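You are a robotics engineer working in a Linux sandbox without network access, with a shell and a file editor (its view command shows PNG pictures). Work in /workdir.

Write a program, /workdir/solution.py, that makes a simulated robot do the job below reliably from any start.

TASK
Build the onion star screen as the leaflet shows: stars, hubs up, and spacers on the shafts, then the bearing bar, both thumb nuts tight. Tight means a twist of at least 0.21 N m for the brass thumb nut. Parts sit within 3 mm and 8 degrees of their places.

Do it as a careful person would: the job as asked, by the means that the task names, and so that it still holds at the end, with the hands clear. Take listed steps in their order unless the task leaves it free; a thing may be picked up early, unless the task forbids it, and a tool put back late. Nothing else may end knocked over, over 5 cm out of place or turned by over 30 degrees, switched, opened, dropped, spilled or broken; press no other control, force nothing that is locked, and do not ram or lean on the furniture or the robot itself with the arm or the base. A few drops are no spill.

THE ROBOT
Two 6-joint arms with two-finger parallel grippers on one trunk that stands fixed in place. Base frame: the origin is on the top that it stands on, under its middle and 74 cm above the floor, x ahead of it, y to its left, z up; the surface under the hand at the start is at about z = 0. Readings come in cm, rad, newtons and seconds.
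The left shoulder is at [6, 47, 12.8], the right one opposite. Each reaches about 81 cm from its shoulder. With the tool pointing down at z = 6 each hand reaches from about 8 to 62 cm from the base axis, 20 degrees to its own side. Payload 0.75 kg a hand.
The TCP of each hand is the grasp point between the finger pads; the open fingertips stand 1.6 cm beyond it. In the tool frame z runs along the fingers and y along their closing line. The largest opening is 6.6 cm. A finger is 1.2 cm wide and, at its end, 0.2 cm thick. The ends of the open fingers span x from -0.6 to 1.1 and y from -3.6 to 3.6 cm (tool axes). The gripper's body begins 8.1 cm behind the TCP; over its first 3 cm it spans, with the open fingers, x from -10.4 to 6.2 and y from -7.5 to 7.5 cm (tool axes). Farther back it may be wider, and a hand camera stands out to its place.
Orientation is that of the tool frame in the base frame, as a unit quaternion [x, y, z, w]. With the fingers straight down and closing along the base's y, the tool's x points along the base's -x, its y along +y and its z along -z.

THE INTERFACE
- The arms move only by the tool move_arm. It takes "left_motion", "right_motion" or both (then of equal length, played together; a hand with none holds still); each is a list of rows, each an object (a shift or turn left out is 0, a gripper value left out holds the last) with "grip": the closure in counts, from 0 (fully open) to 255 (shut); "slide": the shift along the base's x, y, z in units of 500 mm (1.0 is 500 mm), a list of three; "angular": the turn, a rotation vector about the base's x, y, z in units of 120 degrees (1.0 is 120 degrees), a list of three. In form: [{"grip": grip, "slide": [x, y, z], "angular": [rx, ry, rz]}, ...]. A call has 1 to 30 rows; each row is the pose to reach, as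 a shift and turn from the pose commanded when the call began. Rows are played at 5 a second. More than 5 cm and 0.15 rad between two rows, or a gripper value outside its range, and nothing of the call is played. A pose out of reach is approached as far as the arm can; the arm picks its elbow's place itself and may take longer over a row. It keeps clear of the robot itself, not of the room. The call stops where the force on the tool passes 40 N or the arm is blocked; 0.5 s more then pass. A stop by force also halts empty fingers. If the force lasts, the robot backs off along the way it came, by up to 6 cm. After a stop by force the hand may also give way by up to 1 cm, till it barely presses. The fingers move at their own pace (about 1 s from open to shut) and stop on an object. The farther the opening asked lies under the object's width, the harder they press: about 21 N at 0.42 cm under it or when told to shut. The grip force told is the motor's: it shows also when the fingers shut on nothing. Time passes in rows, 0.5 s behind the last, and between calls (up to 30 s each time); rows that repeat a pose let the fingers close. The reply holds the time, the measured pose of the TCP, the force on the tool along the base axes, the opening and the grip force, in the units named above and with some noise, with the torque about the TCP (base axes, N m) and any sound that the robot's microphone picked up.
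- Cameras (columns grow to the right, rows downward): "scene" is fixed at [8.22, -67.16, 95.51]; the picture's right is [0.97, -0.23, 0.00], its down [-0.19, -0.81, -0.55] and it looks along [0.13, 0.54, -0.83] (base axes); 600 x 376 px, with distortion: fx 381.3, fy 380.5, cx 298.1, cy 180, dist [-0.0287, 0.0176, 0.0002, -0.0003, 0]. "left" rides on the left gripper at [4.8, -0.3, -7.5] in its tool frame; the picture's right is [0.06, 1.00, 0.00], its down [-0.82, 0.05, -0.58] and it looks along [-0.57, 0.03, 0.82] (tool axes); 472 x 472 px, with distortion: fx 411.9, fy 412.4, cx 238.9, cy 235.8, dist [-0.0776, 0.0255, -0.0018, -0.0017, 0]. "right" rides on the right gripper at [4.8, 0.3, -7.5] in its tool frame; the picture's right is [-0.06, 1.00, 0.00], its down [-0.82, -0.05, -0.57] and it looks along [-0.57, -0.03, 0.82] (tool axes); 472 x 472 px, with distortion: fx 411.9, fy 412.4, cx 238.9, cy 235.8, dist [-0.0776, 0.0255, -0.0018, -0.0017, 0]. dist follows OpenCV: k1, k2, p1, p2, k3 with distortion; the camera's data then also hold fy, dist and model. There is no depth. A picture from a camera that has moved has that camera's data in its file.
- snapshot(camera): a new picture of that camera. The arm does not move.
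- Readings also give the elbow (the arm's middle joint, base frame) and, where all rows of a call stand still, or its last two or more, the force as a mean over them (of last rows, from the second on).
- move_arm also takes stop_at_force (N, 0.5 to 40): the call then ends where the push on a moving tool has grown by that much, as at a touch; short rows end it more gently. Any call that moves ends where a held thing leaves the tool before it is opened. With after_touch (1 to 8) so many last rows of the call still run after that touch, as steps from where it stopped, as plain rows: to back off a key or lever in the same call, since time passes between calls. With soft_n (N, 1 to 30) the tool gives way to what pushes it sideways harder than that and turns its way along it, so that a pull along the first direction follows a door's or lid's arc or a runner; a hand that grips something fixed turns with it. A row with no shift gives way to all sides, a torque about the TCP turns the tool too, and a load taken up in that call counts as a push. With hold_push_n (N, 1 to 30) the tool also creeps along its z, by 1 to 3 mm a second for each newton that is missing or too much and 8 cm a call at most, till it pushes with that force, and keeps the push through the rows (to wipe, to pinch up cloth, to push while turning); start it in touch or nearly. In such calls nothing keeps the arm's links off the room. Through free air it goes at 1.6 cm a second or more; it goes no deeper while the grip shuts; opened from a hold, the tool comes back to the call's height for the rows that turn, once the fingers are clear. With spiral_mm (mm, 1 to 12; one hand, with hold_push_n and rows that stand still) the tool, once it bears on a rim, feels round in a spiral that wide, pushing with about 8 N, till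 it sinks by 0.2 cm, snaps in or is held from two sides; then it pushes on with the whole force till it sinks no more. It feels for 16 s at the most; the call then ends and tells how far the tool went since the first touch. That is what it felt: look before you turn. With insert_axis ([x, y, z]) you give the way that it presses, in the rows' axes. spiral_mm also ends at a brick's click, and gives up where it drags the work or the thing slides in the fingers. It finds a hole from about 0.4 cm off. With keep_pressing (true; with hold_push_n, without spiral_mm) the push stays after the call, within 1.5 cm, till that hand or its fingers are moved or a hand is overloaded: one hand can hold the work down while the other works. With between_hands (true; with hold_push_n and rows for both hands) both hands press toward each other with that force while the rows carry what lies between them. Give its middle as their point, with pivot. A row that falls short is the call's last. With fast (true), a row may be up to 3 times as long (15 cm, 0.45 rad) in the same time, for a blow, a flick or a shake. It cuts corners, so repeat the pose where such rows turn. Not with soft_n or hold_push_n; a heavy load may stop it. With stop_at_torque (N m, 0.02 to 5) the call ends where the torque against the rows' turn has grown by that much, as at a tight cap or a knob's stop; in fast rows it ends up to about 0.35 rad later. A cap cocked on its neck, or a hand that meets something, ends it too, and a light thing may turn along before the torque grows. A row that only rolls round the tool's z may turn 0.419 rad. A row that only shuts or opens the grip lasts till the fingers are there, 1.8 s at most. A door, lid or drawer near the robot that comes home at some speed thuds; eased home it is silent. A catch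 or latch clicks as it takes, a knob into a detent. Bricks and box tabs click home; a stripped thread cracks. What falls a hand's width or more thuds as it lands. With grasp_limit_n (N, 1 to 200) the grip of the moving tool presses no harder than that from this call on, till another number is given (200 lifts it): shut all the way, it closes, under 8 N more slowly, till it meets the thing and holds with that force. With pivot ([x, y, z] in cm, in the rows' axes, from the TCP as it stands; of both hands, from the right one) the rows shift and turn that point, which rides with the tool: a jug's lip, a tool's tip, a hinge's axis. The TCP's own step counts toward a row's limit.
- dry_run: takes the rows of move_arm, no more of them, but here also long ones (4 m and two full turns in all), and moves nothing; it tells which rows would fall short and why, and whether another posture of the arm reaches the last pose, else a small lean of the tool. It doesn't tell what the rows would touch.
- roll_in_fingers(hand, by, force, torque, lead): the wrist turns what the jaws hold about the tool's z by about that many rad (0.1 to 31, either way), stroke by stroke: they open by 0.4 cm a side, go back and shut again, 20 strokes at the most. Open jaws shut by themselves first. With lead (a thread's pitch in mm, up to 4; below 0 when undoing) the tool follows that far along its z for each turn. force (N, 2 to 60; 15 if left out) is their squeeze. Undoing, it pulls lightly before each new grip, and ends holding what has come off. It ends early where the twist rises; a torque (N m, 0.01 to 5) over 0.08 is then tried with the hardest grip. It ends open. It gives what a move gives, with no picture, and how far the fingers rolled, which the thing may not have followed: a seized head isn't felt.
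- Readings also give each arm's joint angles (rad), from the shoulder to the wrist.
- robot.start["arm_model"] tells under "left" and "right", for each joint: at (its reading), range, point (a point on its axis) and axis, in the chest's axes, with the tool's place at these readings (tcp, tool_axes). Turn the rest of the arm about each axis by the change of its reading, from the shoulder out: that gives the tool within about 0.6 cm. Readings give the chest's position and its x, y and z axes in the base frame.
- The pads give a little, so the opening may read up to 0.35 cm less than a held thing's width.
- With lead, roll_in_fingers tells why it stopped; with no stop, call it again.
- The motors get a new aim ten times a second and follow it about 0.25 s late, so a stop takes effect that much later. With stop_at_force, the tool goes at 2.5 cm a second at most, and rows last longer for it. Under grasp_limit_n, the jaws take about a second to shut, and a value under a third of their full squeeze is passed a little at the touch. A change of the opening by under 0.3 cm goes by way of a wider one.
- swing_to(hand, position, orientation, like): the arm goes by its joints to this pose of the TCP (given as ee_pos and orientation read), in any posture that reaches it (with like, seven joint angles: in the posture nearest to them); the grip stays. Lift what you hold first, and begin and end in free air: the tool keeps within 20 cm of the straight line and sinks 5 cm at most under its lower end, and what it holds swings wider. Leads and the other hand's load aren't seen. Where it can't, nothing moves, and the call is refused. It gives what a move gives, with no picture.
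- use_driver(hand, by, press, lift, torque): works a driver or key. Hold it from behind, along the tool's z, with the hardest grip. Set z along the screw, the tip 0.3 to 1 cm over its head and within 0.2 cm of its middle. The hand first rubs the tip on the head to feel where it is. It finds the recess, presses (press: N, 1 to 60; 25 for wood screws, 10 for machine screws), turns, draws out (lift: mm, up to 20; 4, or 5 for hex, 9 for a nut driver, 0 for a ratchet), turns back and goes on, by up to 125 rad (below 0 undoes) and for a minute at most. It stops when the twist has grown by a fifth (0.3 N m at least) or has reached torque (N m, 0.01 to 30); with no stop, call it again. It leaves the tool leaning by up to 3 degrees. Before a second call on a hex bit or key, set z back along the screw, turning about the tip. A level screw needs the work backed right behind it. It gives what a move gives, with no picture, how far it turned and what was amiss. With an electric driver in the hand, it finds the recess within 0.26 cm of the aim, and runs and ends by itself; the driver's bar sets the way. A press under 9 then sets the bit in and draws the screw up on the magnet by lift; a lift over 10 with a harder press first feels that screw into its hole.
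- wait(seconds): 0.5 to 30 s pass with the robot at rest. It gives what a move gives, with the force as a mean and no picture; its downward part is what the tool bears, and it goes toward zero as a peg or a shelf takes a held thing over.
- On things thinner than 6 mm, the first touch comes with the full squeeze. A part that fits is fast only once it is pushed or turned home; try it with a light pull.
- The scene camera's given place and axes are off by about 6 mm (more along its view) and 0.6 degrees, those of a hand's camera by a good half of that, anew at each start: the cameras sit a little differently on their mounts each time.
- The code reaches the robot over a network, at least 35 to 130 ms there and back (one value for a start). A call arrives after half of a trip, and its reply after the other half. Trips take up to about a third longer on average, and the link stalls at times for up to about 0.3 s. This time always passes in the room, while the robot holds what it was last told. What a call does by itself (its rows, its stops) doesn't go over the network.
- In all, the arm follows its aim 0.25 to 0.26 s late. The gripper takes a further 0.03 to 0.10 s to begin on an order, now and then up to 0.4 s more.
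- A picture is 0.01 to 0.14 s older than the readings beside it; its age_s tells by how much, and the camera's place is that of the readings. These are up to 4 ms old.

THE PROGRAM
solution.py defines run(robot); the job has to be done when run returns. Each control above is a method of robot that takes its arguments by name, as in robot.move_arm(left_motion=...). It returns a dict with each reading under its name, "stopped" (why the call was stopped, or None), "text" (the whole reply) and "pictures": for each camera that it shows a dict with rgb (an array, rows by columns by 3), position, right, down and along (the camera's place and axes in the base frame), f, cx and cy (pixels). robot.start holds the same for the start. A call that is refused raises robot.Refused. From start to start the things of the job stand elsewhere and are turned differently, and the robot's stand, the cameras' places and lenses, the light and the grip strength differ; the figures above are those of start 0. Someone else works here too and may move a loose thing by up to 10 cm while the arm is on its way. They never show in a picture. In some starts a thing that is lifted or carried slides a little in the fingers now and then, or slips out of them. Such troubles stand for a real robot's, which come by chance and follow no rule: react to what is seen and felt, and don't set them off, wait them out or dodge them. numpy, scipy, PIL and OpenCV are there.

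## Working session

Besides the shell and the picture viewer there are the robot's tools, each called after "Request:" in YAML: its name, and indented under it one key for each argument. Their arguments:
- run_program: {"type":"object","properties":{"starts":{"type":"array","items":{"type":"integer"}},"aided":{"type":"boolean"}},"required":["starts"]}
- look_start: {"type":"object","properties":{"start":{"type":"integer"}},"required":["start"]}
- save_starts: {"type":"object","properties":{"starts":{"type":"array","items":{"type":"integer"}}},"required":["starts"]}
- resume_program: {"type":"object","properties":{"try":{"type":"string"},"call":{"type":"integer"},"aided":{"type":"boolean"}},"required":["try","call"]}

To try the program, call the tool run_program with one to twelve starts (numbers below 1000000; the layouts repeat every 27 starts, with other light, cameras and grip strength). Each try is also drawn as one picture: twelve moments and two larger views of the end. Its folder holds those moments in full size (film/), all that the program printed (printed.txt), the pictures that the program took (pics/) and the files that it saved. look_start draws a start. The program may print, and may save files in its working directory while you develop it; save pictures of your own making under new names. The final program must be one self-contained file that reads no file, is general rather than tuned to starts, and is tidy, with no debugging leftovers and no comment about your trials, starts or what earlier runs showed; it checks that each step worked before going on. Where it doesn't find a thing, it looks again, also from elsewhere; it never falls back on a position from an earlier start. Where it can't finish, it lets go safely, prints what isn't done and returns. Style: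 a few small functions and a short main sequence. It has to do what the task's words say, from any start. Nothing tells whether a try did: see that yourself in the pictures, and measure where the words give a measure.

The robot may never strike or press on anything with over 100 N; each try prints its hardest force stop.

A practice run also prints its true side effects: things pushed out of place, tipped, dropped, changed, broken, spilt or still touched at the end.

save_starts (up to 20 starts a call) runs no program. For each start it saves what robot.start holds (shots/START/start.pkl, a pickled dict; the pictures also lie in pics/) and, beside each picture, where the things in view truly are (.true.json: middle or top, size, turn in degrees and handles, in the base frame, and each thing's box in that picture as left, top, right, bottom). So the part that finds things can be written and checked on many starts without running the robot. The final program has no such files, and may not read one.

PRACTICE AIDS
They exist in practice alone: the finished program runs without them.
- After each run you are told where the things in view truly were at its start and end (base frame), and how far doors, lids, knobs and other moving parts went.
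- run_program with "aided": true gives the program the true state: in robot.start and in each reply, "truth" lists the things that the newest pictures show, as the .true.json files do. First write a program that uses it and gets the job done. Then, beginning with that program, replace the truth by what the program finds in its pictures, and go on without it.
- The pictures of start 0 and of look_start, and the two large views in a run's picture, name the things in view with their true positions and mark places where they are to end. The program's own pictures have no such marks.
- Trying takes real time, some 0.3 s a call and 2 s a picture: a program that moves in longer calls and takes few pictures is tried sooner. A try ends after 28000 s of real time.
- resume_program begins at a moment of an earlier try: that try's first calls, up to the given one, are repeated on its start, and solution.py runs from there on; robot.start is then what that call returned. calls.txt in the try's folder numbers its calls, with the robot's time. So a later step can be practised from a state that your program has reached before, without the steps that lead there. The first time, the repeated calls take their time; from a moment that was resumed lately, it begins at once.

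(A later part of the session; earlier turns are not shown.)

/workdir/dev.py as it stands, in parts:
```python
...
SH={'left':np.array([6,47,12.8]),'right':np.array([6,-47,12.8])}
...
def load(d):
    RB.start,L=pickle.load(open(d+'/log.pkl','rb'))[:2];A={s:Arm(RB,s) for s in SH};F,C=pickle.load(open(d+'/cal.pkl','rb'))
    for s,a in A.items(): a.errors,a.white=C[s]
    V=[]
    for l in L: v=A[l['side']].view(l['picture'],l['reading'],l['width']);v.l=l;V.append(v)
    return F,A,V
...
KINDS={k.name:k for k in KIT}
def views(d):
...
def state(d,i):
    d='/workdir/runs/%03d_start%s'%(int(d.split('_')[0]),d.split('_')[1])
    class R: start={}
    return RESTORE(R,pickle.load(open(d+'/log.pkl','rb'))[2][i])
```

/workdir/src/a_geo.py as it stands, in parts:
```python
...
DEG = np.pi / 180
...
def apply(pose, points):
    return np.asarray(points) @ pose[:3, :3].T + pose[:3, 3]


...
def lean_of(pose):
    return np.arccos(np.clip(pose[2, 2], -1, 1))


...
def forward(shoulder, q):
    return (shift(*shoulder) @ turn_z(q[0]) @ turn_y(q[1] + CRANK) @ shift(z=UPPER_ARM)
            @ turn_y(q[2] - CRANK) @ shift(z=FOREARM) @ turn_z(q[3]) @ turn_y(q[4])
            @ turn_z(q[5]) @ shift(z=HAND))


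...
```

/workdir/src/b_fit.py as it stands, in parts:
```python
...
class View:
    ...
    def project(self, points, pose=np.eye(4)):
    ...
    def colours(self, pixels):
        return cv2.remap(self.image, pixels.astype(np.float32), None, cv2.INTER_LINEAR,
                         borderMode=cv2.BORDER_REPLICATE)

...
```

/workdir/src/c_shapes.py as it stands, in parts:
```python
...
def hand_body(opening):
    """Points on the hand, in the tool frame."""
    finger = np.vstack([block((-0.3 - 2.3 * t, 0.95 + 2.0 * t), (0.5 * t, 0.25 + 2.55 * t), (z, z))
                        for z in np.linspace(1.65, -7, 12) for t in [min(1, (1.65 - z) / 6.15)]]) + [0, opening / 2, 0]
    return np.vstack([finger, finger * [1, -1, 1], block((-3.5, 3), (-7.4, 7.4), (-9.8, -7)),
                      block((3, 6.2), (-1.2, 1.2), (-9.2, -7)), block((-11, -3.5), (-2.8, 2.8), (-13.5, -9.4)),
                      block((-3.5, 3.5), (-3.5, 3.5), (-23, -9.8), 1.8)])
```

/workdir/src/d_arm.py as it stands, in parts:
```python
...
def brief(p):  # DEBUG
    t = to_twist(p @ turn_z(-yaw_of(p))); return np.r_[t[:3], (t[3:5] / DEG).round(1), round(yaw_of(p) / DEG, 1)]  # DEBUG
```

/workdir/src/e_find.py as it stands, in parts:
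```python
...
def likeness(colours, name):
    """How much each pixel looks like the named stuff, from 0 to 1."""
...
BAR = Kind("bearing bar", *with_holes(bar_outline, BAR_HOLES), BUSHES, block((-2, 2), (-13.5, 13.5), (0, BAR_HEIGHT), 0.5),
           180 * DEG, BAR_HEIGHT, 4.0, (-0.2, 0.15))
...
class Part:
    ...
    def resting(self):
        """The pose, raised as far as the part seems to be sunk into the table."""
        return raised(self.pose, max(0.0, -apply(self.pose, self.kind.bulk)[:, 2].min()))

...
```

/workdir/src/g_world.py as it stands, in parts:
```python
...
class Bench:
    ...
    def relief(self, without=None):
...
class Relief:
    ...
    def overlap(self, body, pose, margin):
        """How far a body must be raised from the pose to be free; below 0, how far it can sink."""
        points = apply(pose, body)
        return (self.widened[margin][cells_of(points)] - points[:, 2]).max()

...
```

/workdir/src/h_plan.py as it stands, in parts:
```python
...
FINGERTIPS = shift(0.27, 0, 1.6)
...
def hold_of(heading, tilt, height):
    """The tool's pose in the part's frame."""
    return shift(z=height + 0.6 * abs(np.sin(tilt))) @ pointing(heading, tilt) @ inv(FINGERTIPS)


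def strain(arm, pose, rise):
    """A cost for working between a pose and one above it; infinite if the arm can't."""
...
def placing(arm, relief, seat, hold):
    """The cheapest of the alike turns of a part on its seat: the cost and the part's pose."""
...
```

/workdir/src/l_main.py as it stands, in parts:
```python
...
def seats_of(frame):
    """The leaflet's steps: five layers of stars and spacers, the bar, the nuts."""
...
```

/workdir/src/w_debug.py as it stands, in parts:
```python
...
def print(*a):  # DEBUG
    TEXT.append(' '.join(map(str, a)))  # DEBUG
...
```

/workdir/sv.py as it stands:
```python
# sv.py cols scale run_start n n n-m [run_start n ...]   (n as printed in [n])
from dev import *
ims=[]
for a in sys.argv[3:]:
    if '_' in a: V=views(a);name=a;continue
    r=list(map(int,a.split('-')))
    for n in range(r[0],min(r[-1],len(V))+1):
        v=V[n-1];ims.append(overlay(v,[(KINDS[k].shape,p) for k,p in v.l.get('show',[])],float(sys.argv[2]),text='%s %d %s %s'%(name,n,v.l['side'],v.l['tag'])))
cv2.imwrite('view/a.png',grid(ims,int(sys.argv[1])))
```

View /workdir/view/a.png

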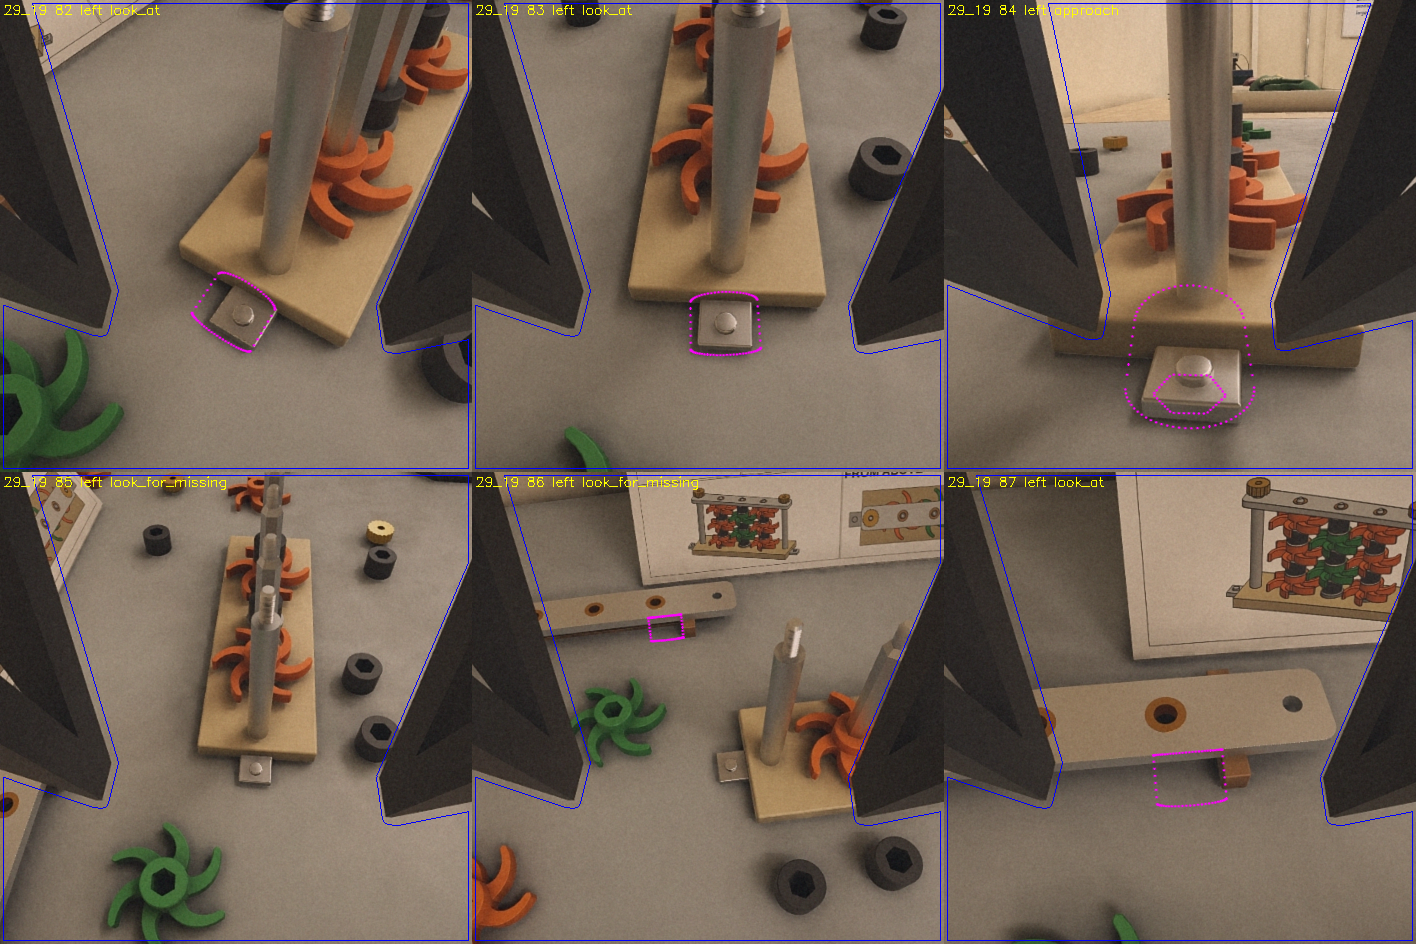

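```bash
cd /workdir && export OMP_NUM_THREADS=1 && ls runs | tail -32 | tr '\n' ' ' && cat > t16.py <<'EOF'
from dev import *
import re
rows=[]
for d in sorted(glob.glob('runs/02[6-9]_start*')):
    if not os.path.exists(d+'/log.pkl'): continue
    try: V=views(d)
    except Exception as e: print(d,e);continue
    for i,l in enumerate(V.log):
        if l['tag'] not in('look_at','look_for_missing'): continue
        for k,p in l.get('show',[]):
            kind=KINDS[k]
            if lean_of(p)<3*DEG: continue
            v=V[i];px=v.project(kind.solid[None],p);c=v.colours(px);col=likeness(c,k).mean()
            mid=apply(p,kind.middle)
            th=[t for t in (l.get('truth') or []) if k.split()[-1] in t['name']]
            dist=min([norm(np.array(t['centre'])-mid) for t in th],default=-1)
            rows.append((k,round(float(col),2),round(float(np.median(c.max(-1))),2),round(dist,1),d[5:],i+1,l['tag'],round(lean_of(p)/DEG)))
pickle.dump(rows,open('/tmp/rows.pkl','wb'))
for k in KINDS:
    r=sorted(x for x in rows if x[0]==k)
    print(k,len(r))
    for x in r[:12]: print('   ',x[1:])
    print('   far:',[x[1:] for x in r[12:] if x[3]>1.5])
EOF
python t16.py
```

```text
021_start2 021_start24 021_start26 021_start4 022_start2 023_start4 024_start4 025_start10 025_start14 025_start22 025_start3 025_start6 025_start7 025_start8 025_start9 026_start8 027_start11 027_start13 027_start15 027_start16 028_start10 028_start11 028_start8 028_start9 029_start10 029_start17 029_start18 029_start19 029_start20 029_start21 029_start23 029_start25 orange star 78
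    (0.78, 1.19, np.float64(0.4), '028_start11', 52, 'look_for_missing', 180)
    (0.78, 1.33, np.float64(0.3), '028_start11', 53, 'look_at', 180)
    (0.81, 1.0, np.float64(0.5), '028_start11', 47, 'look_for_missing', 175)
    (0.84, 0.9, np.float64(0.5), '029_start20', 112, 'look_for_missing', 130)
    (0.86, 1.28, np.float64(0.6), '029_start19', 211, 'look_for_missing', 176)
    (0.86, 1.52, np.float64(0.4), '029_start19', 217, 'look_for_missing', 156)
    (0.87, 0.99, np.float64(0.6), '029_start20', 114, 'look_at', 131)
    (0.87, 1.19, np.float64(0.8), '028_start9', 92, 'look_for_missing', 179)
    (0.87, 1.23, np.float64(0.4), '028_start8', 200, 'look_at', 174)
    (0.87, 1.35, np.float64(0.4), '029_start19', 213, 'look_at', 174)
    (0.88, 0.92, np.float64(0.6), '029_start20', 113, 'look_at', 131)
    (0.88, 1.08, np.float64(0.8), '029_start20', 117, 'look_at', 128)
   far: []
green star 24
    (0.78, 0.86, np.float64(0.6), '028_start9', 319, 'look_for_missing', 175)
    (0.82, 0.82, np.float64(0.3), '028_start8', 84, 'look_at', 176)
    (0.89, 0.99, np.float64(0.6), '029_start20', 154, 'look_for_missing', 15)
    (0.89, 1.07, np.float64(0.6), '029_start20', 156, 'look_at', 15)
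    (0.9, 0.93, np.float64(0.1), '029_start21', 132, 'look_at', 164)
    (0.9, 0.98, np.float64(0.6), '029_start20', 162, 'look_for_missing', 19)
    (0.9, 1.0, np.float64(0.6), '029_start20', 163, 'look_at', 18)
    (0.91, 0.82, np.float64(0.8), '028_start9', 321, 'look_at', 175)
    (0.91, 0.98, np.float64(0.6), '029_start20', 164, 'look_at', 18)
    (0.92, 1.05, np.float64(0.6), '029_start20', 155, 'look_at', 15)
    (0.93, 0.66, np.float64(0.4), '028_start11', 155, 'look_at', 4)
    (0.94, 0.77, np.float64(0.5), '028_start11', 153, 'look_for_missing', 4)
   far: []
spacer 116
    (0.1, 0.7, np.float64(35.6), '028_start9', 575, 'look_for_missing', 20)
    (0.18, 0.87, np.float64(9.6), '029_start19', 83, 'look_at', 81)
    (0.19, 0.65, np.float64(24.1), '028_start9', 270, 'look_for_missing', 87)
    (0.21, 0.72, np.float64(22.6), '029_start19', 87, 'look_at', 63)
    (0.23, 0.6, np.float64(28.7), '028_start9', 416, 'look_for_missing', 73)
    (0.23, 0.61, np.float64(23.9), '028_start9', 233, 'look_for_missing', 73)
    (0.24, 0.6, np.float64(28.8), '028_start9', 394, 'look_for_missing', 73)
    (0.24, 0.6, np.float64(28.8), '028_start9', 533, 'look_for_missing', 73)
    (0.24, 0.64, np.float64(17.7), '028_start9', 389, 'look_for_missing', 46)
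    (0.24, 0.66, np.float64(8.0), '028_start11', 85, 'look_for_missing', 74)
    (0.24, 0.77, np.float64(9.9), '029_start19', 82, 'look_at', 82)
    (0.25, 0.65, np.float64(16.9), '028_start9', 528, 'look_for_missing', 48)
   far: [(0.26, 0.57, np.float64(29.0), '028_start9', 704, 'look_for_missing', 71), (0.26, 0.59, np.float64(24.8), '028_start9', 456, 'look_for_missing', 70), (0.26, 0.62, np.float64(24.9), '028_start9', 403, 'look_for_missing', 25), (0.26, 0.64, np.float64(16.4), '028_start9', 615, 'look_for_missing', 48), (0.26, 0.64, np.float64(16.7), '028_start9', 478, 'look_for_missing', 48), (0.27, 0.59, np.float64(24.9), '028_start9', 593, 'look_for_missing', 70), (0.27, 0.64, np.float64(16.7), '028_start9', 597, 'look_for_missing', 47), (0.27, 0.83, np.float64(4.0), '028_start9', 186, 'look_for_missing', 24), (0.28, 0.54, np.float64(28.6), '028_start9', 464, 'look_for_missing', 72), (0.28, 0.58, np.float64(24.7), '028_start9', 338, 'look_for_missing', 70), (0.28, 0.59, np.float64(22.8), '028_start9', 224, 'look_for_missing', 70), (0.28, 0.6, np.float64(35.9), '028_start9', 658, 'look_for_missing', 30), (0.28, 0.63, np.float64(16.4), '028_start9', 698, 'look_for_missing', 44), (0.3, 0.55, np.float64(27.8), '028_start9', 627, 'look_for_missing', 43), (0.31, 0.57, np.float64(28.2), '028_start9', 490, 'look_for_missing', 33), (0.31, 0.61, np.float64(6.8), '028_start9', 406, 'look_for_missing', 89), (0.32, 0.61, np.float64(11.6), '028_start9', 228, 'look_for_missing', 47), (0.33, 0.6, np.float64(11.5), '028_start9', 191, 'look_for_missing', 48), (0.33, 0.6, np.float64(16.6), '028_start9', 547, 'look_for_missing', 47), (0.33, 0.61, np.float64(17.9), '029_start19', 159, 'look_for_missing', 46), (0.33, 0.62, np.float64(17.3), '028_start9', 411, 'look_for_missing', 47),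 (0.33, 0.63, np.float64(16.9), '028_start9', 332, 'look_for_missing', 49), (0.34, 0.55, np.float64(29.2), '028_start9', 712, 'look_for_missing', 36), (0.36, 0.59, np.float64(6.9), '028_start9', 384, 'look_for_missing', 90), (0.37, 0.51, np.float64(14.3), '028_start11', 83, 'look_for_missing', 32), (0.37, 0.51, np.float64(29.1), '028_start9', 662, 'look_for_missing', 34), (0.37, 0.59, np.float64(17.7), '028_start9', 400, 'look_for_missing', 54), (0.39, 0.45, np.float64(3.5), '028_start8', 113, 'look_for_missing', 24), (0.39, 0.62, np.float64(9.8), '029_start19', 81, 'look_for_missing', 86), (0.41, 0.62, np.float64(10.0), '029_start19', 178, 'look_for_missing', 73), (0.43, 0.58, np.float64(6.6), '029_start19', 167, 'look_for_missing', 77), (0.44, 0.61, np.float64(22.7), '029_start19', 86, 'look_for_missing', 43), (0.44, 0.74, np.float64(35.8), '028_start9', 721, 'look_for_missing', 33), (0.45, 0.49, np.float64(15.8), '028_start9', 559, 'look_for_missing', 87), (0.46, 0.59, np.float64(17.1), '028_start9', 426, 'look_for_missing', 44), (0.46, 0.67, np.float64(35.3), '028_start9', 256, 'look_for_missing', 33), (0.46, 0.67, np.float64(35.7), '028_start9', 360, 'look_for_missing', 34), (0.46, 0.68, np.float64(35.0), '028_start9', 291, 'look_for_missing', 35), (0.46, 0.68, np.float64(35.3), '028_start9', 180, 'look_for_missing', 34), (0.46, 0.69, np.float64(35.9), '028_start9', 586, 'look_for_missing', 34), (0.47, 0.58, np.float64(12.1), '028_start9', 250, 'look_for_missing', 44), (0.47, 0.66, np.float64(35.6), '028_start9', 378, 'look_for_missing', 32), (0.47, 0.68, np.float64(35.6), '028_start9', 671, 'look_for_missing', 34), (0.48, 0.6, np.float64(35.7), '028_start9', 635, 'look_for_missing', 31), (0.48, 0.62, np.float64(35.5), '028_start9', 217, 'look_for_missing', 34), (0.48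, 0.62, np.float64(35.7), '028_start9', 449, 'look_for_missing', 34), (0.48, 0.63, np.float64(35.6), '028_start9', 518, 'look_for_missing', 35), (0.48, 0.63, np.float64(35.6), '028_start9', 568, 'look_for_missing', 35), (0.49, 0.52, np.float64(12.1), '029_start10', 76, 'look_for_missing', 87), (0.49, 0.53, np.float64(6.7), '029_start10', 73, 'look_for_missing', 45), (0.49, 0.55, np.float64(18.3), '028_start9', 512, 'look_for_missing', 44), (0.49, 0.57, np.float64(17.1), '028_start9', 372, 'look_for_missing', 44), (0.49, 0.58, np.float64(35.7), '028_start9', 653, 'look_for_missing', 34), (0.49, 0.6, np.float64(35.9), '028_start9', 432, 'look_for_missing', 34), (0.5, 0.56, np.float64(11.5), '028_start9', 174, 'look_for_missing', 44), (0.5, 0.58, np.float64(35.8), '028_start9', 499, 'look_for_missing', 35), (0.51, 0.55, np.float64(8.4), '028_start11', 77, 'look_for_missing', 43), (0.51, 0.55, np.float64(16.6), '028_start9', 715, 'look_for_missing', 45), (0.51, 0.56, np.float64(11.8), '028_start9', 211, 'look_for_missing', 45), (0.51, 0.56, np.float64(16.3), '028_start9', 665, 'look_for_missing', 44), (0.53, 0.55, np.float64(38.9), '028_start9', 700, 'look_for_missing', 57), (0.55, 0.53, np.float64(16.9), '028_start9', 562, 'look_for_missing', 44), (0.59, 0.45, np.float64(35.1), '028_start9', 292, 'look_at', 28), (0.59, 0.52, np.float64(11.0), '029_start17', 43, 'look_for_missing', 40), (0.6, 0.45, np.float64(35.8), '028_start9', 654, 'look_at', 28), (0.6, 0.53, np.float64(22.9), '028_start9', 493, 'look_for_missing', 42), (0.61, 0.5, np.float64(17.3), '028_start9', 647, 'look_for_missing', 43), (0.81, 0.27, np.float64(2.3), '028_start9', 246, 'look_for_missing', 90), (0.87, 0.47, np.float64(34.5), '028_start9', 505, 'look_for_missing', 74), (1.0, 0.34, np.float64(1.9), '028_start8',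 115, 'look_for_missing', 85)]
thumb nut 11
    (0.87, 0.74, -1, '028_start8', 227, 'look_at', 180)
    (0.9, 0.86, np.float64(39.4), '028_start11', 255, 'look_at', 89)
    (0.93, 0.76, np.float64(39.3), '028_start11', 256, 'look_at', 91)
    (0.95, 0.71, np.float64(29.4), '028_start11', 251, 'look_at', 180)
    (0.96, 0.93, -1, '028_start8', 232, 'look_at', 91)
    (0.97, 0.88, -1, '028_start8', 231, 'look_at', 91)
    (0.97, 0.92, -1, '028_start8', 230, 'look_for_missing', 91)
    (0.97, 0.98, np.float64(39.4), '028_start11', 254, 'look_for_missing', 93)
    (0.98, 0.93, -1, '029_start18', 195, 'look_at', 91)
    (0.99, 0.89, -1, '029_start18', 194, 'look_at', 91)
    (1.0, 1.04, -1, '029_start18', 193, 'look_for_missing', 93)
   far: []
bearing bar 1
    (0.99, 0.81, np.float64(0.5), '028_start11', 203, 'look_at', 4)
   far: []
```

```bash
cd /workdir && python - <<'EOF'
import pickle
r=sorted(x for x in pickle.load(open('/tmp/rows.pkl','rb')) if x[0]=='spacer')
print('true', [x[1] for x in r if x[3]<=2.5])
print('false>0.6',[(x[1],x[4],x[5]) for x in r if x[3]>2.5 and x[1]>.6])
EOF
```

```text
true [0.69, 0.8, 0.81, 0.91, 0.94, 0.94, 0.94, 0.95, 0.96, 0.97, 0.97, 0.98, 0.99, 0.99, 0.99, 0.99, 0.99, 1.0, 1.0, 1.0, 1.0, 1.0, 1.0, 1.0, 1.0, 1.0, 1.0, 1.0, 1.0, 1.0, 1.0, 1.0, 1.0, 1.0, 1.0, 1.0]
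false>0.6 [(0.61, '028_start9', 647), (0.87, '028_start9', 505)]
```

```bash
cd /workdir && export OMP_NUM_THREADS=1 && cat runs/029_start23/printed.txt | tail -30 | cut -c1-1500; python - <<'EOF'
from dev import *
S,L,C,M=pickle.load(open('runs/029_start23/log.pkl','rb'))
for m in M:
    if m['tag'][0]=='roll' and m['tag'][1]=='stroke' and m['reply']['grasp_force']>5:
        r=m['reply'];print(m['pic'],m['side'],round(r['time']),'q5',m['joints'][5].round(2),'w',r['width'],r['grasp_force'],'F',r['contact_force'],'M',r['moment'],'z',r['ee_pos'][2],(r['stopped'] or '')[20:70])
for i in (175,183,184,190,197,198,206,219):
    print(i,[(t['name'],t['centre'],{k:v for k,v in t.items() if k not in('name','centre','box','size')}) for t in L[i]['truth'] if 'nut' in t['name'] or 'bar' in t['name']])
EOF
```

```text
KEY heard thud 160.3
Trying again: drop.
KEY heard thud 317.2
Trying again: drop.
Trying again: drop.
Trying again: drop.
KEY heard thud 761.0
Trying again: drop.
KEY heard thud 885.8
Trying again: drop.
Trying again: drop.
KEY heard thud 1147.6
Trying again: drop.
ALL DONE
177 right 1224 q5 1.99 w 2.69 29.9 F [6.2, 7.2, 2.4] M [-0.05, 0.17, 0.01] z 15.81 
178 right 1239 q5 2.0 w 2.69 29.8 F [2.1, 3.0, -0.5] M [0.09, -0.28, 0.06] z 16.02 
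179 right 1256 q5 2.0 w 2.69 29.8 F [3.1, 5.5, 4.3] M [0.11, 0.06, 0.05] z 15.91 
180 right 1271 q5 2.0 w 2.72 30.8 F [-1.1, -2.2, -0.3] M [0.27, -0.13, 0.04] z 15.67 
181 right 1285 q5 2.0 w 2.69 29.8 F [-0.9, -1.2, -0.5] M [0.27, -0.13, 0.04] z 15.67 
182 right 1299 q5 2.0 w 2.69 30.1 F [3.8, 5.1, 3.4] M [0.18, -0.03, 0.03] z 15.62 
183 right 1314 q5 1.99 w 2.69 29.7 F [3.5, 4.3, 4.9] M [-0.24, -0.02, 0.06] z 15.49 
184 right 1328 q5 -1.09 w 2.69 29.9 F [3.5, 4.3, 6.4] M [-0.09, -0.11, -0.09] z 15.29 ght hand): the torque grew by the amount asked; th
185 right 1337 q5 -0.16 w 2.82 29.8 F [-6.6, -8.3, -2.2] M [0.23, -0.16, 0.0] z 15.31 
186 right 1345 q5 0.13 w 2.69 29.7 F [-7.9, -11.1, -2.3] M [0.26, -0.02, 0.05] z 15.3 
187 right 1353 q5 0.43 w 2.69 29.7 F [-2.5, -4.2, -1.1] M [0.42, 0.01, 0.0] z 15.38 
188 right 1364 q5 -0.21 w 3.52 29.9 F [2.4, 4.3, 0.4] M [0.08, 0.29, 0.52] z 15.27 
189 right 1372 q5 0.14 w 2.69 30.6 F [-2.6, -4.2, -2.4] M [0.3, 0.01, 0.03] z 15.42 
190 right 1382 q5 0.44 w 2.69 30.0 F [-5.4, -7.9, -3.8] M [0.33, -0.18, 0.06] z 15.49 
191 right 1391 q5 -0.34 w 2.69 29.7 F [1.5, 2.2, 1.9] M [-0.27, 0.02, -0.04] z 15.3 ght hand): the held thing left the tool; the comma
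192 right 1399 q5 0.14 w 2.78 30.2 F [-1.3, -2.4, 0.2] M [0.37, 0.08, 0.03] z 15.3 
193 right 1407 q5 0.44 w 2.69 29.6 F [-1.7, -3.6, -0.6] M [0.39, 0.04, 0.03] z 15.32 
194 right 1417 q5 -0.16 w 2.69 30.2 F [-2.7, -2.7, -2.3] M [0.3, 0.03, 0.03] z 15.31 
195 right 1425 q5 0.14 w 2.69 30.5 F [-2.7, -5.5, -4.0] M [0.36, -0.01, 0.08] z 15.31 
196 right 1434 q5 0.44 w 2.69 30.0 F [-3.2, -5.9, -3.0] M [0.41, -0.04, 0.04] z 15.3 
197 right 1442 q5 -0.4 w 4.22 29.9 F [1.9, 2.2, 1.5] M [-0.16, 0.12, 0.55] z 15.19 ght hand): the torque grew by the amount asked; th
198 right 1450 q5 -0.35 w 4.35 29.0 F [1.6, 0.8, 0.6] M [-0.07, 0.06, 0.61] z 15.13 ght hand): the torque grew by the amount asked; th
208 left 1560 q5 1.99 w 2.85 30.1 F [0.5, -1.3, 0.3] M [-0.05, -0.13, 0.06] z 16.67 
209 left 1575 q5 2.0 w 2.69 30.1 F [-1.0, 2.0, -0.3] M [-0.1, -0.07, 0.04] z 16.75 
210 left 1590 q5 2.0 w 2.69 30.7 F [-1.4, 1.3, -2.6] M [-0.16, -0.04, 0.07] z 16.53 
211 left 1606 q5 2.01 w 2.69 30.5 F [-1.9, -0.1, 0.3] M [0.06, -0.12, 0.07] z 16.38 
212 left 1621 q5 2.01 w 2.69 30.4 F [-1.5, 3.7, -0.8] M [-0.01, -0.08, 0.04] z 16.34 
213 left 1635 q5 2.01 w 2.69 30.1 F [-1.5, 2.0, -3.0] M [-0.1, -0.15, 0.03] z 15.93 
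214 left 1649 q5 2.0 w 2.69 30.1 F [-0.9, 2.8, -3.3] M [-0.13, 0.0, 0.06] z 16.09 
215 left 1664 q5 2.01 w 2.69 30.4 F [1.4, -0.5, -1.3] M [-0.16, -0.04, 0.08] z 15.76 
216 left 1680 q5 1.99 w 2.69 30.2 F [-1.5, 1.4, 0.6] M [0.07, -0.12, 0.21] z 15.93 
217 left 1689 q5 -1.88 w 2.69 29.9 F [-1.3, 2.0, 0.1] M [-0.24, -0.12, -0.2] z 15.75 ft hand): the torque grew by the amount asked; the
218 left 1697 q5 -0.21 w 2.69 30.1 F [-5.3, 5.9, -2.1] M [-0.17, -0.2, 0.4] z 15.66 
219 left 1704 q5 -0.16 w 2.69 30.4 F [1.0, 0.9, -0.6] M [0.09, 0.08, -0.22] z 15.75 ft hand): the torque grew by the amount asked; the
220 left 1712 q5 -0.14 w 2.69 30.0 F [-1.3, 1.1, -0.6] M [-0.06, 0.03, -0.25] z 15.81 ft hand): the torque grew by the amount asked; the
175 [('bearing bar', [32.4, 4.0, 13.4], {'yaw': 90.0, 'tilt': 0, 'foot_top_z': [13.0, 13.8]}), ('brass thumb nut', [32.5, -7.8, 15.3], {'yaw': 4.0, 'tilt': 0, 'foot_top_z': [14.5, 16.1]})]
183 [('bearing bar', [32.4, 4.0, 13.4], {'yaw': 90.0, 'tilt': 0, 'foot_top_z': [13.0, 13.8]}), ('brass thumb nut', [32.5, -7.8, 14.8], {'yaw': -126.0, 'tilt': 0, 'foot_top_z': [14.0, 15.6]})]
184 [('bearing bar', [32.5, 4.0, 13.4], {'yaw': 90.0, 'tilt': 0, 'foot_top_z': [13.0, 13.8]}), ('brass thumb nut', [32.5, -7.8, 14.7], {'yaw': -174.0, 'tilt': 0, 'foot_top_z': [13.9, 15.5]})]
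190 [('bearing bar', [32.5, 4.0, 13.4], {'yaw': 90.0, 'tilt': 0, 'foot_top_z': [13.0, 13.8]}), ('brass thumb nut', [32.5, -7.8, 14.7], {'yaw': 98.0, 'tilt': 0, 'foot_top_z': [13.9, 15.5]})]
197 [('bearing bar', [32.5, 4.1, 13.4], {'yaw': 90.0, 'tilt': 0, 'foot_top_z': [13.0, 13.8]}), ('brass thumb nut', [32.5, -7.8, 14.7], {'yaw': 8.0, 'tilt': 0, 'foot_top_z': [13.9, 15.5]})]
198 [('bearing bar', [32.5, 4.1, 13.4], {'yaw': 90.0, 'tilt': 0, 'foot_top_z': [13.0, 13.8]}), ('brass thumb nut', [32.5, -7.8, 14.7], {'yaw': 8.0, 'tilt': 0, 'foot_top_z': [13.9, 15.5]})]
206 [('bearing bar', [32.5, 4.1, 13.4], {'yaw': 90.0, 'tilt': 0, 'foot_top_z': [13.0, 13.8]}), ('brass thumb nut', [32.5, -7.8, 14.7], {'yaw': 8.0, 'tilt': 0, 'foot_top_z': [13.9, 15.5]})]
219 [('bearing bar', [32.5, 4.1, 13.4], {'yaw': 90.0, 'tilt': 0, 'foot_top_z': [13.0, 13.8]}), ('brass thumb nut', [32.5, -7.8, 14.7], {'yaw': 8.0, 'tilt': 0, 'foot_top_z': [13.9, 15.5]})]
```

```bash
cd /workdir && export OMP_NUM_THREADS=1 && cat > t17.py <<'EOF'
from dev import *
# last strokes on each nut: fingertip height over the bar, width, torque
for d in sorted(sum([glob.glob('runs/%s_start*'%a) for a in sys.argv[1:]],[])):
    if not os.path.exists(d+'/log.pkl'): continue
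    P=pickle.load(open(d+'/log.pkl','rb'))
    if len(P)<4: continue
    R={}
    for m in P[3]:
        if m['tag'][0]=='roll' and m['tag'][1]=='stroke' and m['reply']['grasp_force']>5:
            tip=forward(SH[m['side']],m['joints'])@FINGERTIPS
            R.setdefault((m['side'][0],tip[1,3]>0),[]).append((tip[2,3]-13.77,m['reply']['width'],m['reply']['moment'][2],'torque' in (m['reply']['stopped'] or ''),m['reply']['grasp_force']))
    out=[]
    for k,r in R.items():
        r=np.array(r);out.append('%s n%2d tip %s w %.2f-%.2f g%.0f'%(k[0],len(r),' '.join('%5.2f'%x for x in r[-4:,0]),r[-4:,1].min(),r[-4:,1].max(),r[-1,4]))
    if out: print('%-12s'%d[5:],' | '.join(out))
EOF
python t17.py '02*'
```

```text
028_start11  r n14 tip  0.07  0.06  0.11 -0.05 w 2.71-2.92 g29 | l n13 tip  0.24  0.11  0.05  0.04 w 2.69-2.71 g29
028_start8   r n13 tip  0.43  0.24  0.26  0.46 w 2.68-2.74 g29 | l n11 tip  0.51  0.39  0.05  0.31 w 2.70-2.70 g29
029_start10  r n13 tip  0.44  0.29  0.23  0.04 w 2.70-2.70 g33 | l n12 tip  0.52  0.36  0.24  0.10 w 2.70-2.81 g33
029_start17  r n13 tip  0.36  0.41  0.30  0.28 w 2.70-2.74 g27 | l n11 tip  0.85  0.41  0.09  0.06 w 2.70-2.70 g27
029_start18  r n13 tip  0.34  0.17  0.18  0.16 w 2.69-2.79 g33 | l n14 tip  0.06  0.05  0.32  0.01 w 2.69-2.69 g33
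029_start19  r n13 tip  0.20  0.25  0.28  0.18 w 2.70-2.81 g24 | l n13 tip  0.49  0.15  0.42  0.12 w 2.70-2.72 g24
029_start21  r n13 tip  0.24  0.20  0.16  0.22 w 2.69-2.86 g33 | l n13 tip  0.44  0.19  0.18 -0.06 w 2.69-2.69 g33
029_start23  r n22 tip  0.19  0.17  0.06  0.01 w 2.69-4.35 g29 | l n13 tip  0.11  0.03  0.12  0.17 w 2.69-2.69 g30
029_start25  r n12 tip  0.16  0.19  0.18  0.24 w 2.69-2.69 g26 | l n11 tip  0.12  0.50 -0.14 -0.17 w 2.69-2.83 g25
```

```bash
cd /workdir && export OMP_NUM_THREADS=1 && grep -h "KEY heard" runs/02*/log.txt | awk '{print $3,$4}' | sed 's/ [0-9.]*$//' | sort | uniq -c; grep -v KEY runs/029_start20/log.txt | grep -n -A14 "== bearing bar" | head -40 | cut -c1-150; grep -v KEY runs/029_start20/log.txt | tail -22 | head -10 | cut -c1-150; grep -v KEY runs/029_start20/log.txt | grep -B14 -A8 "no free way" | cut -c1-150
```

```text
     65 thud
      2 thud, thud
459:== bearing bar [ 0. 13.] from [45.  29.1  2. ] 0  t 1340.0
460-  [203] inspect [45.14, 29.13, 1.67, 0.6, -0.0, -0.2] moved [0.11, 0.0, 0.1] 0.74
461-  [203] plan left 2.0 heading -90.18 tilt 7.42 to lean 0.0
462-  [203] settle 1 [[-0.14, 0.04, 0.08]]
463-  [204] pre [0.03, -0.0, -0.06, -0.1, -0.0, -0.0] 0.95
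464-  [204] down [-0.11, 0.06, 0.03] [0.9, -0.2, 3.0]
465-  [205] hold [-0.01, -0.12, -0.02, -0.3, -0.2, -0.0] sup 0.92 w 3.98 21.3
466-DROP bearing bar [34.8  9.1 13.8]
467-Trying again: drop.
468-CHECK 54 bearing bar call 678
469-  [206] seated [0.04, 0.01, -0.04, -0.0, 0.1, -0.3] 0.16 0.8899999856948853
470-  [207] seated [0.02, -0.01, 0.04, 0.0, -0.0, -0.1] 0.08 0.8799999952316284
471-  [208] seated [0.05, -0.03, -0.01, 0.2, -0.0, 0.4] 0.08 0.7799999713897705
472-  [209] seek left missing []
473-CHECK 55 bearing bar call 686
  [211] seek left missing []
CHECK 59 bearing bar call 690
Trying again: no bearing bar can be reached.
CHECK 60 bearing bar call 690
  [212] seek left missing []
CHECK 61 bearing bar call 692
Trying again: no bearing bar can be reached.
CHECK 62 bearing bar call 692
  [213] seek left missing []
CHECK 63 bearing bar call 694
CHECK 26 orange star call 343
  [109] seated [0.02, 0.0, 0.06, 0.1, 0.1, 1.2] 0.06 0.14000000059604645
  [110] seated [-0.01, 0.03, -0.04, -0.0, -0.1, -0.5] 0.08 0.1599999964237213
  [111] seated [-0.01, -0.01, 0.03, 0.0, -0.0, -2.1] 0.1 0.11999999731779099
  [112] seek left missing ['orange star']
  [112] suspect [30.83, 12.83, 4.74] 129.95 0.73
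  [113] inspect [30.96, 13.86, 5.48, 129.6, 20.1, -79.9] moved [0.35, 0.23, 0.02] 0.78
CHECK 27 orange star call 355
== orange star [5.9 6.2] from [31.2 13.1  4.8] 131 VIA [23.18266866 28.3290754 ] t 703.4
  [114] inspect [30.95, 13.88, 5.51, 98.8, -107.9, -132.6] moved [-0.01, 0.02, 0.04] 0.79
  [114] plan left 10.68 heading -52.31 tilt 34.81 to lean 45.0
  [114] settle 1 [[0.04, 0.01, 0.02]]
  [115] pre [-0.02, 0.04, 0.18, 0.7, 0.1, 0.1] 0.69
  [115] down [-0.08, -0.08, -0.07] [1.8, -1.2, 3.7]
Trying again: there is no free way for the arm.
CHECK 28 orange star call 364
  [116] seek left missing ['orange star']
  [116] suspect [32.13, 11.63, 3.59] 128.17 0.74
  [117] inspect [33.04, 12.08, 4.3, 79.5, -100.5, -142.2] moved [0.21, -0.06, 0.03] 0.85
CHECK 29 orange star call 368
== orange star [5.9 6.2] from [32.3 11.6  3.6] 128 VIA [27.77745394 30.3290754 ] t 737.3
  [118] inspect [32.93, 12.0, 4.34, 79.5, -100.6, -142.2] moved [-0.1, -0.08, 0.03] 0.83
  [118] plan left 27.14 heading 25.23 tilt 37.62 to lean 180.0
```

```bash
cd /workdir && grep -v KEY runs/029_start19/log.txt | grep -B9 -A4 "no free way\|no spacer can" | cut -c1-150
```

```text
  [148] hold [0.01, 0.0, -0.01, 0.0, 0.1, -0.0] sup 0.82 w 2.82 23.7
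  [148] sink 13.5 [-0.08, 0.04, 0.25, 0.1, -0.0, 0.1] [1.4, 0.7, 3.9] 3.7
  [148] sink 11.87 [-0.06, 0.01, 0.24, 0.0, -0.3, 0.1] [2.2, 2.3, 3.5] 3.7
  [148] sink 11.17 [-0.09, 0.03, 0.31, 0.1, -0.4, 0.2] [2.3, 2.7, 5.0] 3.7
  [148] fall 0.21 heading 51.08
  [148] sink 8.62 [-0.05, 0.01, 0.39, 0.1, -0.4, 0.2] [1.9, 2.1, 4.3] 5.0
CHECK 35 green star call 488
  [149] seated [-0.05, -0.03, -0.06, 0.2, 0.1, 2.2] 0.84 0.9700000286102295
CHECK 36 spacer call 490
Trying again: no spacer can be reached.
CHECK 37 spacer call 490
  [150] seek right missing ['spacer']
  [151] seek right missing ['spacer']
  [152] seek right missing ['spacer']
--
  [208] down [0.12, 0.02, 0.48] [0.0, -1.1, 2.2]
STOP left row 1 (left hand): the held thing left the tool 1664.9 [23.55 -7.75  3.62] [-0.5  3.   1.3]
  [208] settle 5 [[-0.12, 0.06, -0.27]]
STOP left row 5 (left hand): the force on the tool changed by as much as was asked 1668.2 [23.1  -7.66  3.25] [-0.8 -3.7  0.2]
  [209] release [-0.31, -0.14, 0.64] 0.0
  [210] seek left missing ['orange star']
  [211] seek left missing ['orange star']
  [211] suspect [26.26, -5.51, 1.7] 175.71 0.86
  [212] inspect [26.13, -5.52, 2.55, -123.5, 125.0, 44.6] moved [-0.02, -0.0, -0.25] 0.87
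Trying again: there is no free way for the arm.
CHECK 46 orange star call 680
== orange star [ 5.9 10.6] from [26.2 -5.5  1.5] 174 VIA [20.44081927 14.3290754 ] t 1706.1
  [213] inspect [26.16, -5.54, 2.55, 172.5, 46.4, -74.9] moved [0.04, -0.02, 0.0] 0.84
  [213] plan left 13.69 heading 145.18 tilt 34.93 to lean 65.0
  [213] settle 1 [[-0.09, -0.0, 0.05]]
  [214] pre [-0.04, 0.0, 0.17, 0.2, -0.3, -0.2] 0.87
  [214] down [-0.11, 0.16, -0.02] [0.1, 1.2, 3.1]
  [214] settle 10 [[-0.31, -0.01, -0.16]]
  [215] release [-0.18, -0.2, 0.58] 0.48
  [216] seek left missing ['orange star']
  [217] seek left missing ['orange star']
  [217] suspect [26.13, -9.65, 1.73] 155.83 0.8
  [218] inspect [25.64, -9.6, 2.88, 86.9, 129.6, -33.3] moved [-0.07, -0.13, 0.15] 0.85
Trying again: there is no free way for the arm.
CHECK 47 orange star call 715
== orange star [ 5.9 10.6] from [26.1 -9.8  1.9] 156 VIA [ 26.44081927 -35.6709246 ] t 1795.5
  [219] inspect [25.62, -9.56, 2.81, 86.1, 130.5, -32.8] moved [-0.01, 0.07, -0.06] 0.82
  [219] plan right 20.28 heading -114.58 tilt 39.54 to lean 65.0
```

```bash
cd /workdir && export OMP_NUM_THREADS=1 && python sv.py 2 1 29_20 209-210 && python - <<'EOF'
from dev import *
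b=state('29_20',55);p=[x for x in b.loose if x.kind is BAR][0];print(brief(p.pose),p.fallen,brief(b.frame),brief(b.leaflet))
rel=b.relief(p);seat=seats_of(b.frame)[15]
for arm in b.arms:
  for h in (-90,90):
    o=[]
    for tilt in (-20,-10,0,8,15,25,32,40,50):
        g=p.resting@hold_of(h*DEG,tilt*DEG,0.15)
        o.append('%5.1f/%4.1f/%4.1f'%(strain(arm,g,4.5),rel.overlap(hand_body(5.2),g,0.4),placing(arm,rel,seat,hold_of(h*DEG,tilt*DEG,0.15))[0]))
    print(arm.side,h,' '.join(o))
# lift force changes
D=[]
for d in sorted(glob.glob('runs/02[89]_start*')):
    M=pickle.load(open(d+'/log.pkl','rb'))[3]
    for a,m in zip(M,M[1:]):
        if m['tag'][:2]==['move','pick'] and a['tag'][0]=='grip': D.append((norm(np.subtract(m['reply']['contact_force'],a['reply']['contact_force'])),m['reply']['contact_force'][2]-a['reply']['contact_force'][2]))
D=np.array(D);print(len(D),np.percentile(D[:,0],[50,90,99,100]),np.percentile(D[:,1],[0,1,10,50,100]))
EOF
```

```text
[38.    10.879  0.077  0.1    0.2   21.3  ] False [27.884  3.627  0.     0.     0.    -0.2  ] [49.6  3.2  0.   0.   0.  -0. ]
left -90   0.1/ 2.6/ 2.5   3.0/ 4.0/ 1.3   3.0/ 2.9/ 0.6   3.1/ 5.4/ 2.7   3.1/ 4.7/ 3.6   3.2/ 5.3/ 0.7   0.6/ 8.0/ 0.9   1.7/ 9.5/ 1.3   5.2/10.8/ 2.3
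left 90   2.1/ 5.1/ 2.5   2.2/ 4.7/ 1.3   2.3/ 5.3/ 0.6   2.4/ 4.9/ 2.7   2.4/ 2.7/ 3.6   3.1/ 2.2/ 0.7   inf/ 0.5/ 0.9   inf/ 0.7/ 1.3   inf/ 1.0/ 2.3
right -90   inf/ 2.6/ 2.6   inf/ 4.0/ 3.0   inf/ 2.9/ inf   inf/ 5.4/ 1.6   inf/ 4.7/ 0.6   inf/ 5.3/ 0.7   inf/ 8.0/ 0.8   inf/ 9.5/ 1.0   inf/10.8/ 1.8
right 90   inf/ 5.1/ 2.6   inf/ 4.7/ 3.0   inf/ 5.3/ inf   inf/ 4.9/ 1.6   inf/ 2.7/ 0.6   inf/ 2.2/ 0.7   inf/ 0.5/ 0.8   2.6/ 0.7/ 1.0   2.2/ 1.0/ 1.8
327 [11.554 14.031 17.065 22.457] [-21.2   -15.574 -13.54  -11.1    -0.9  ]
```

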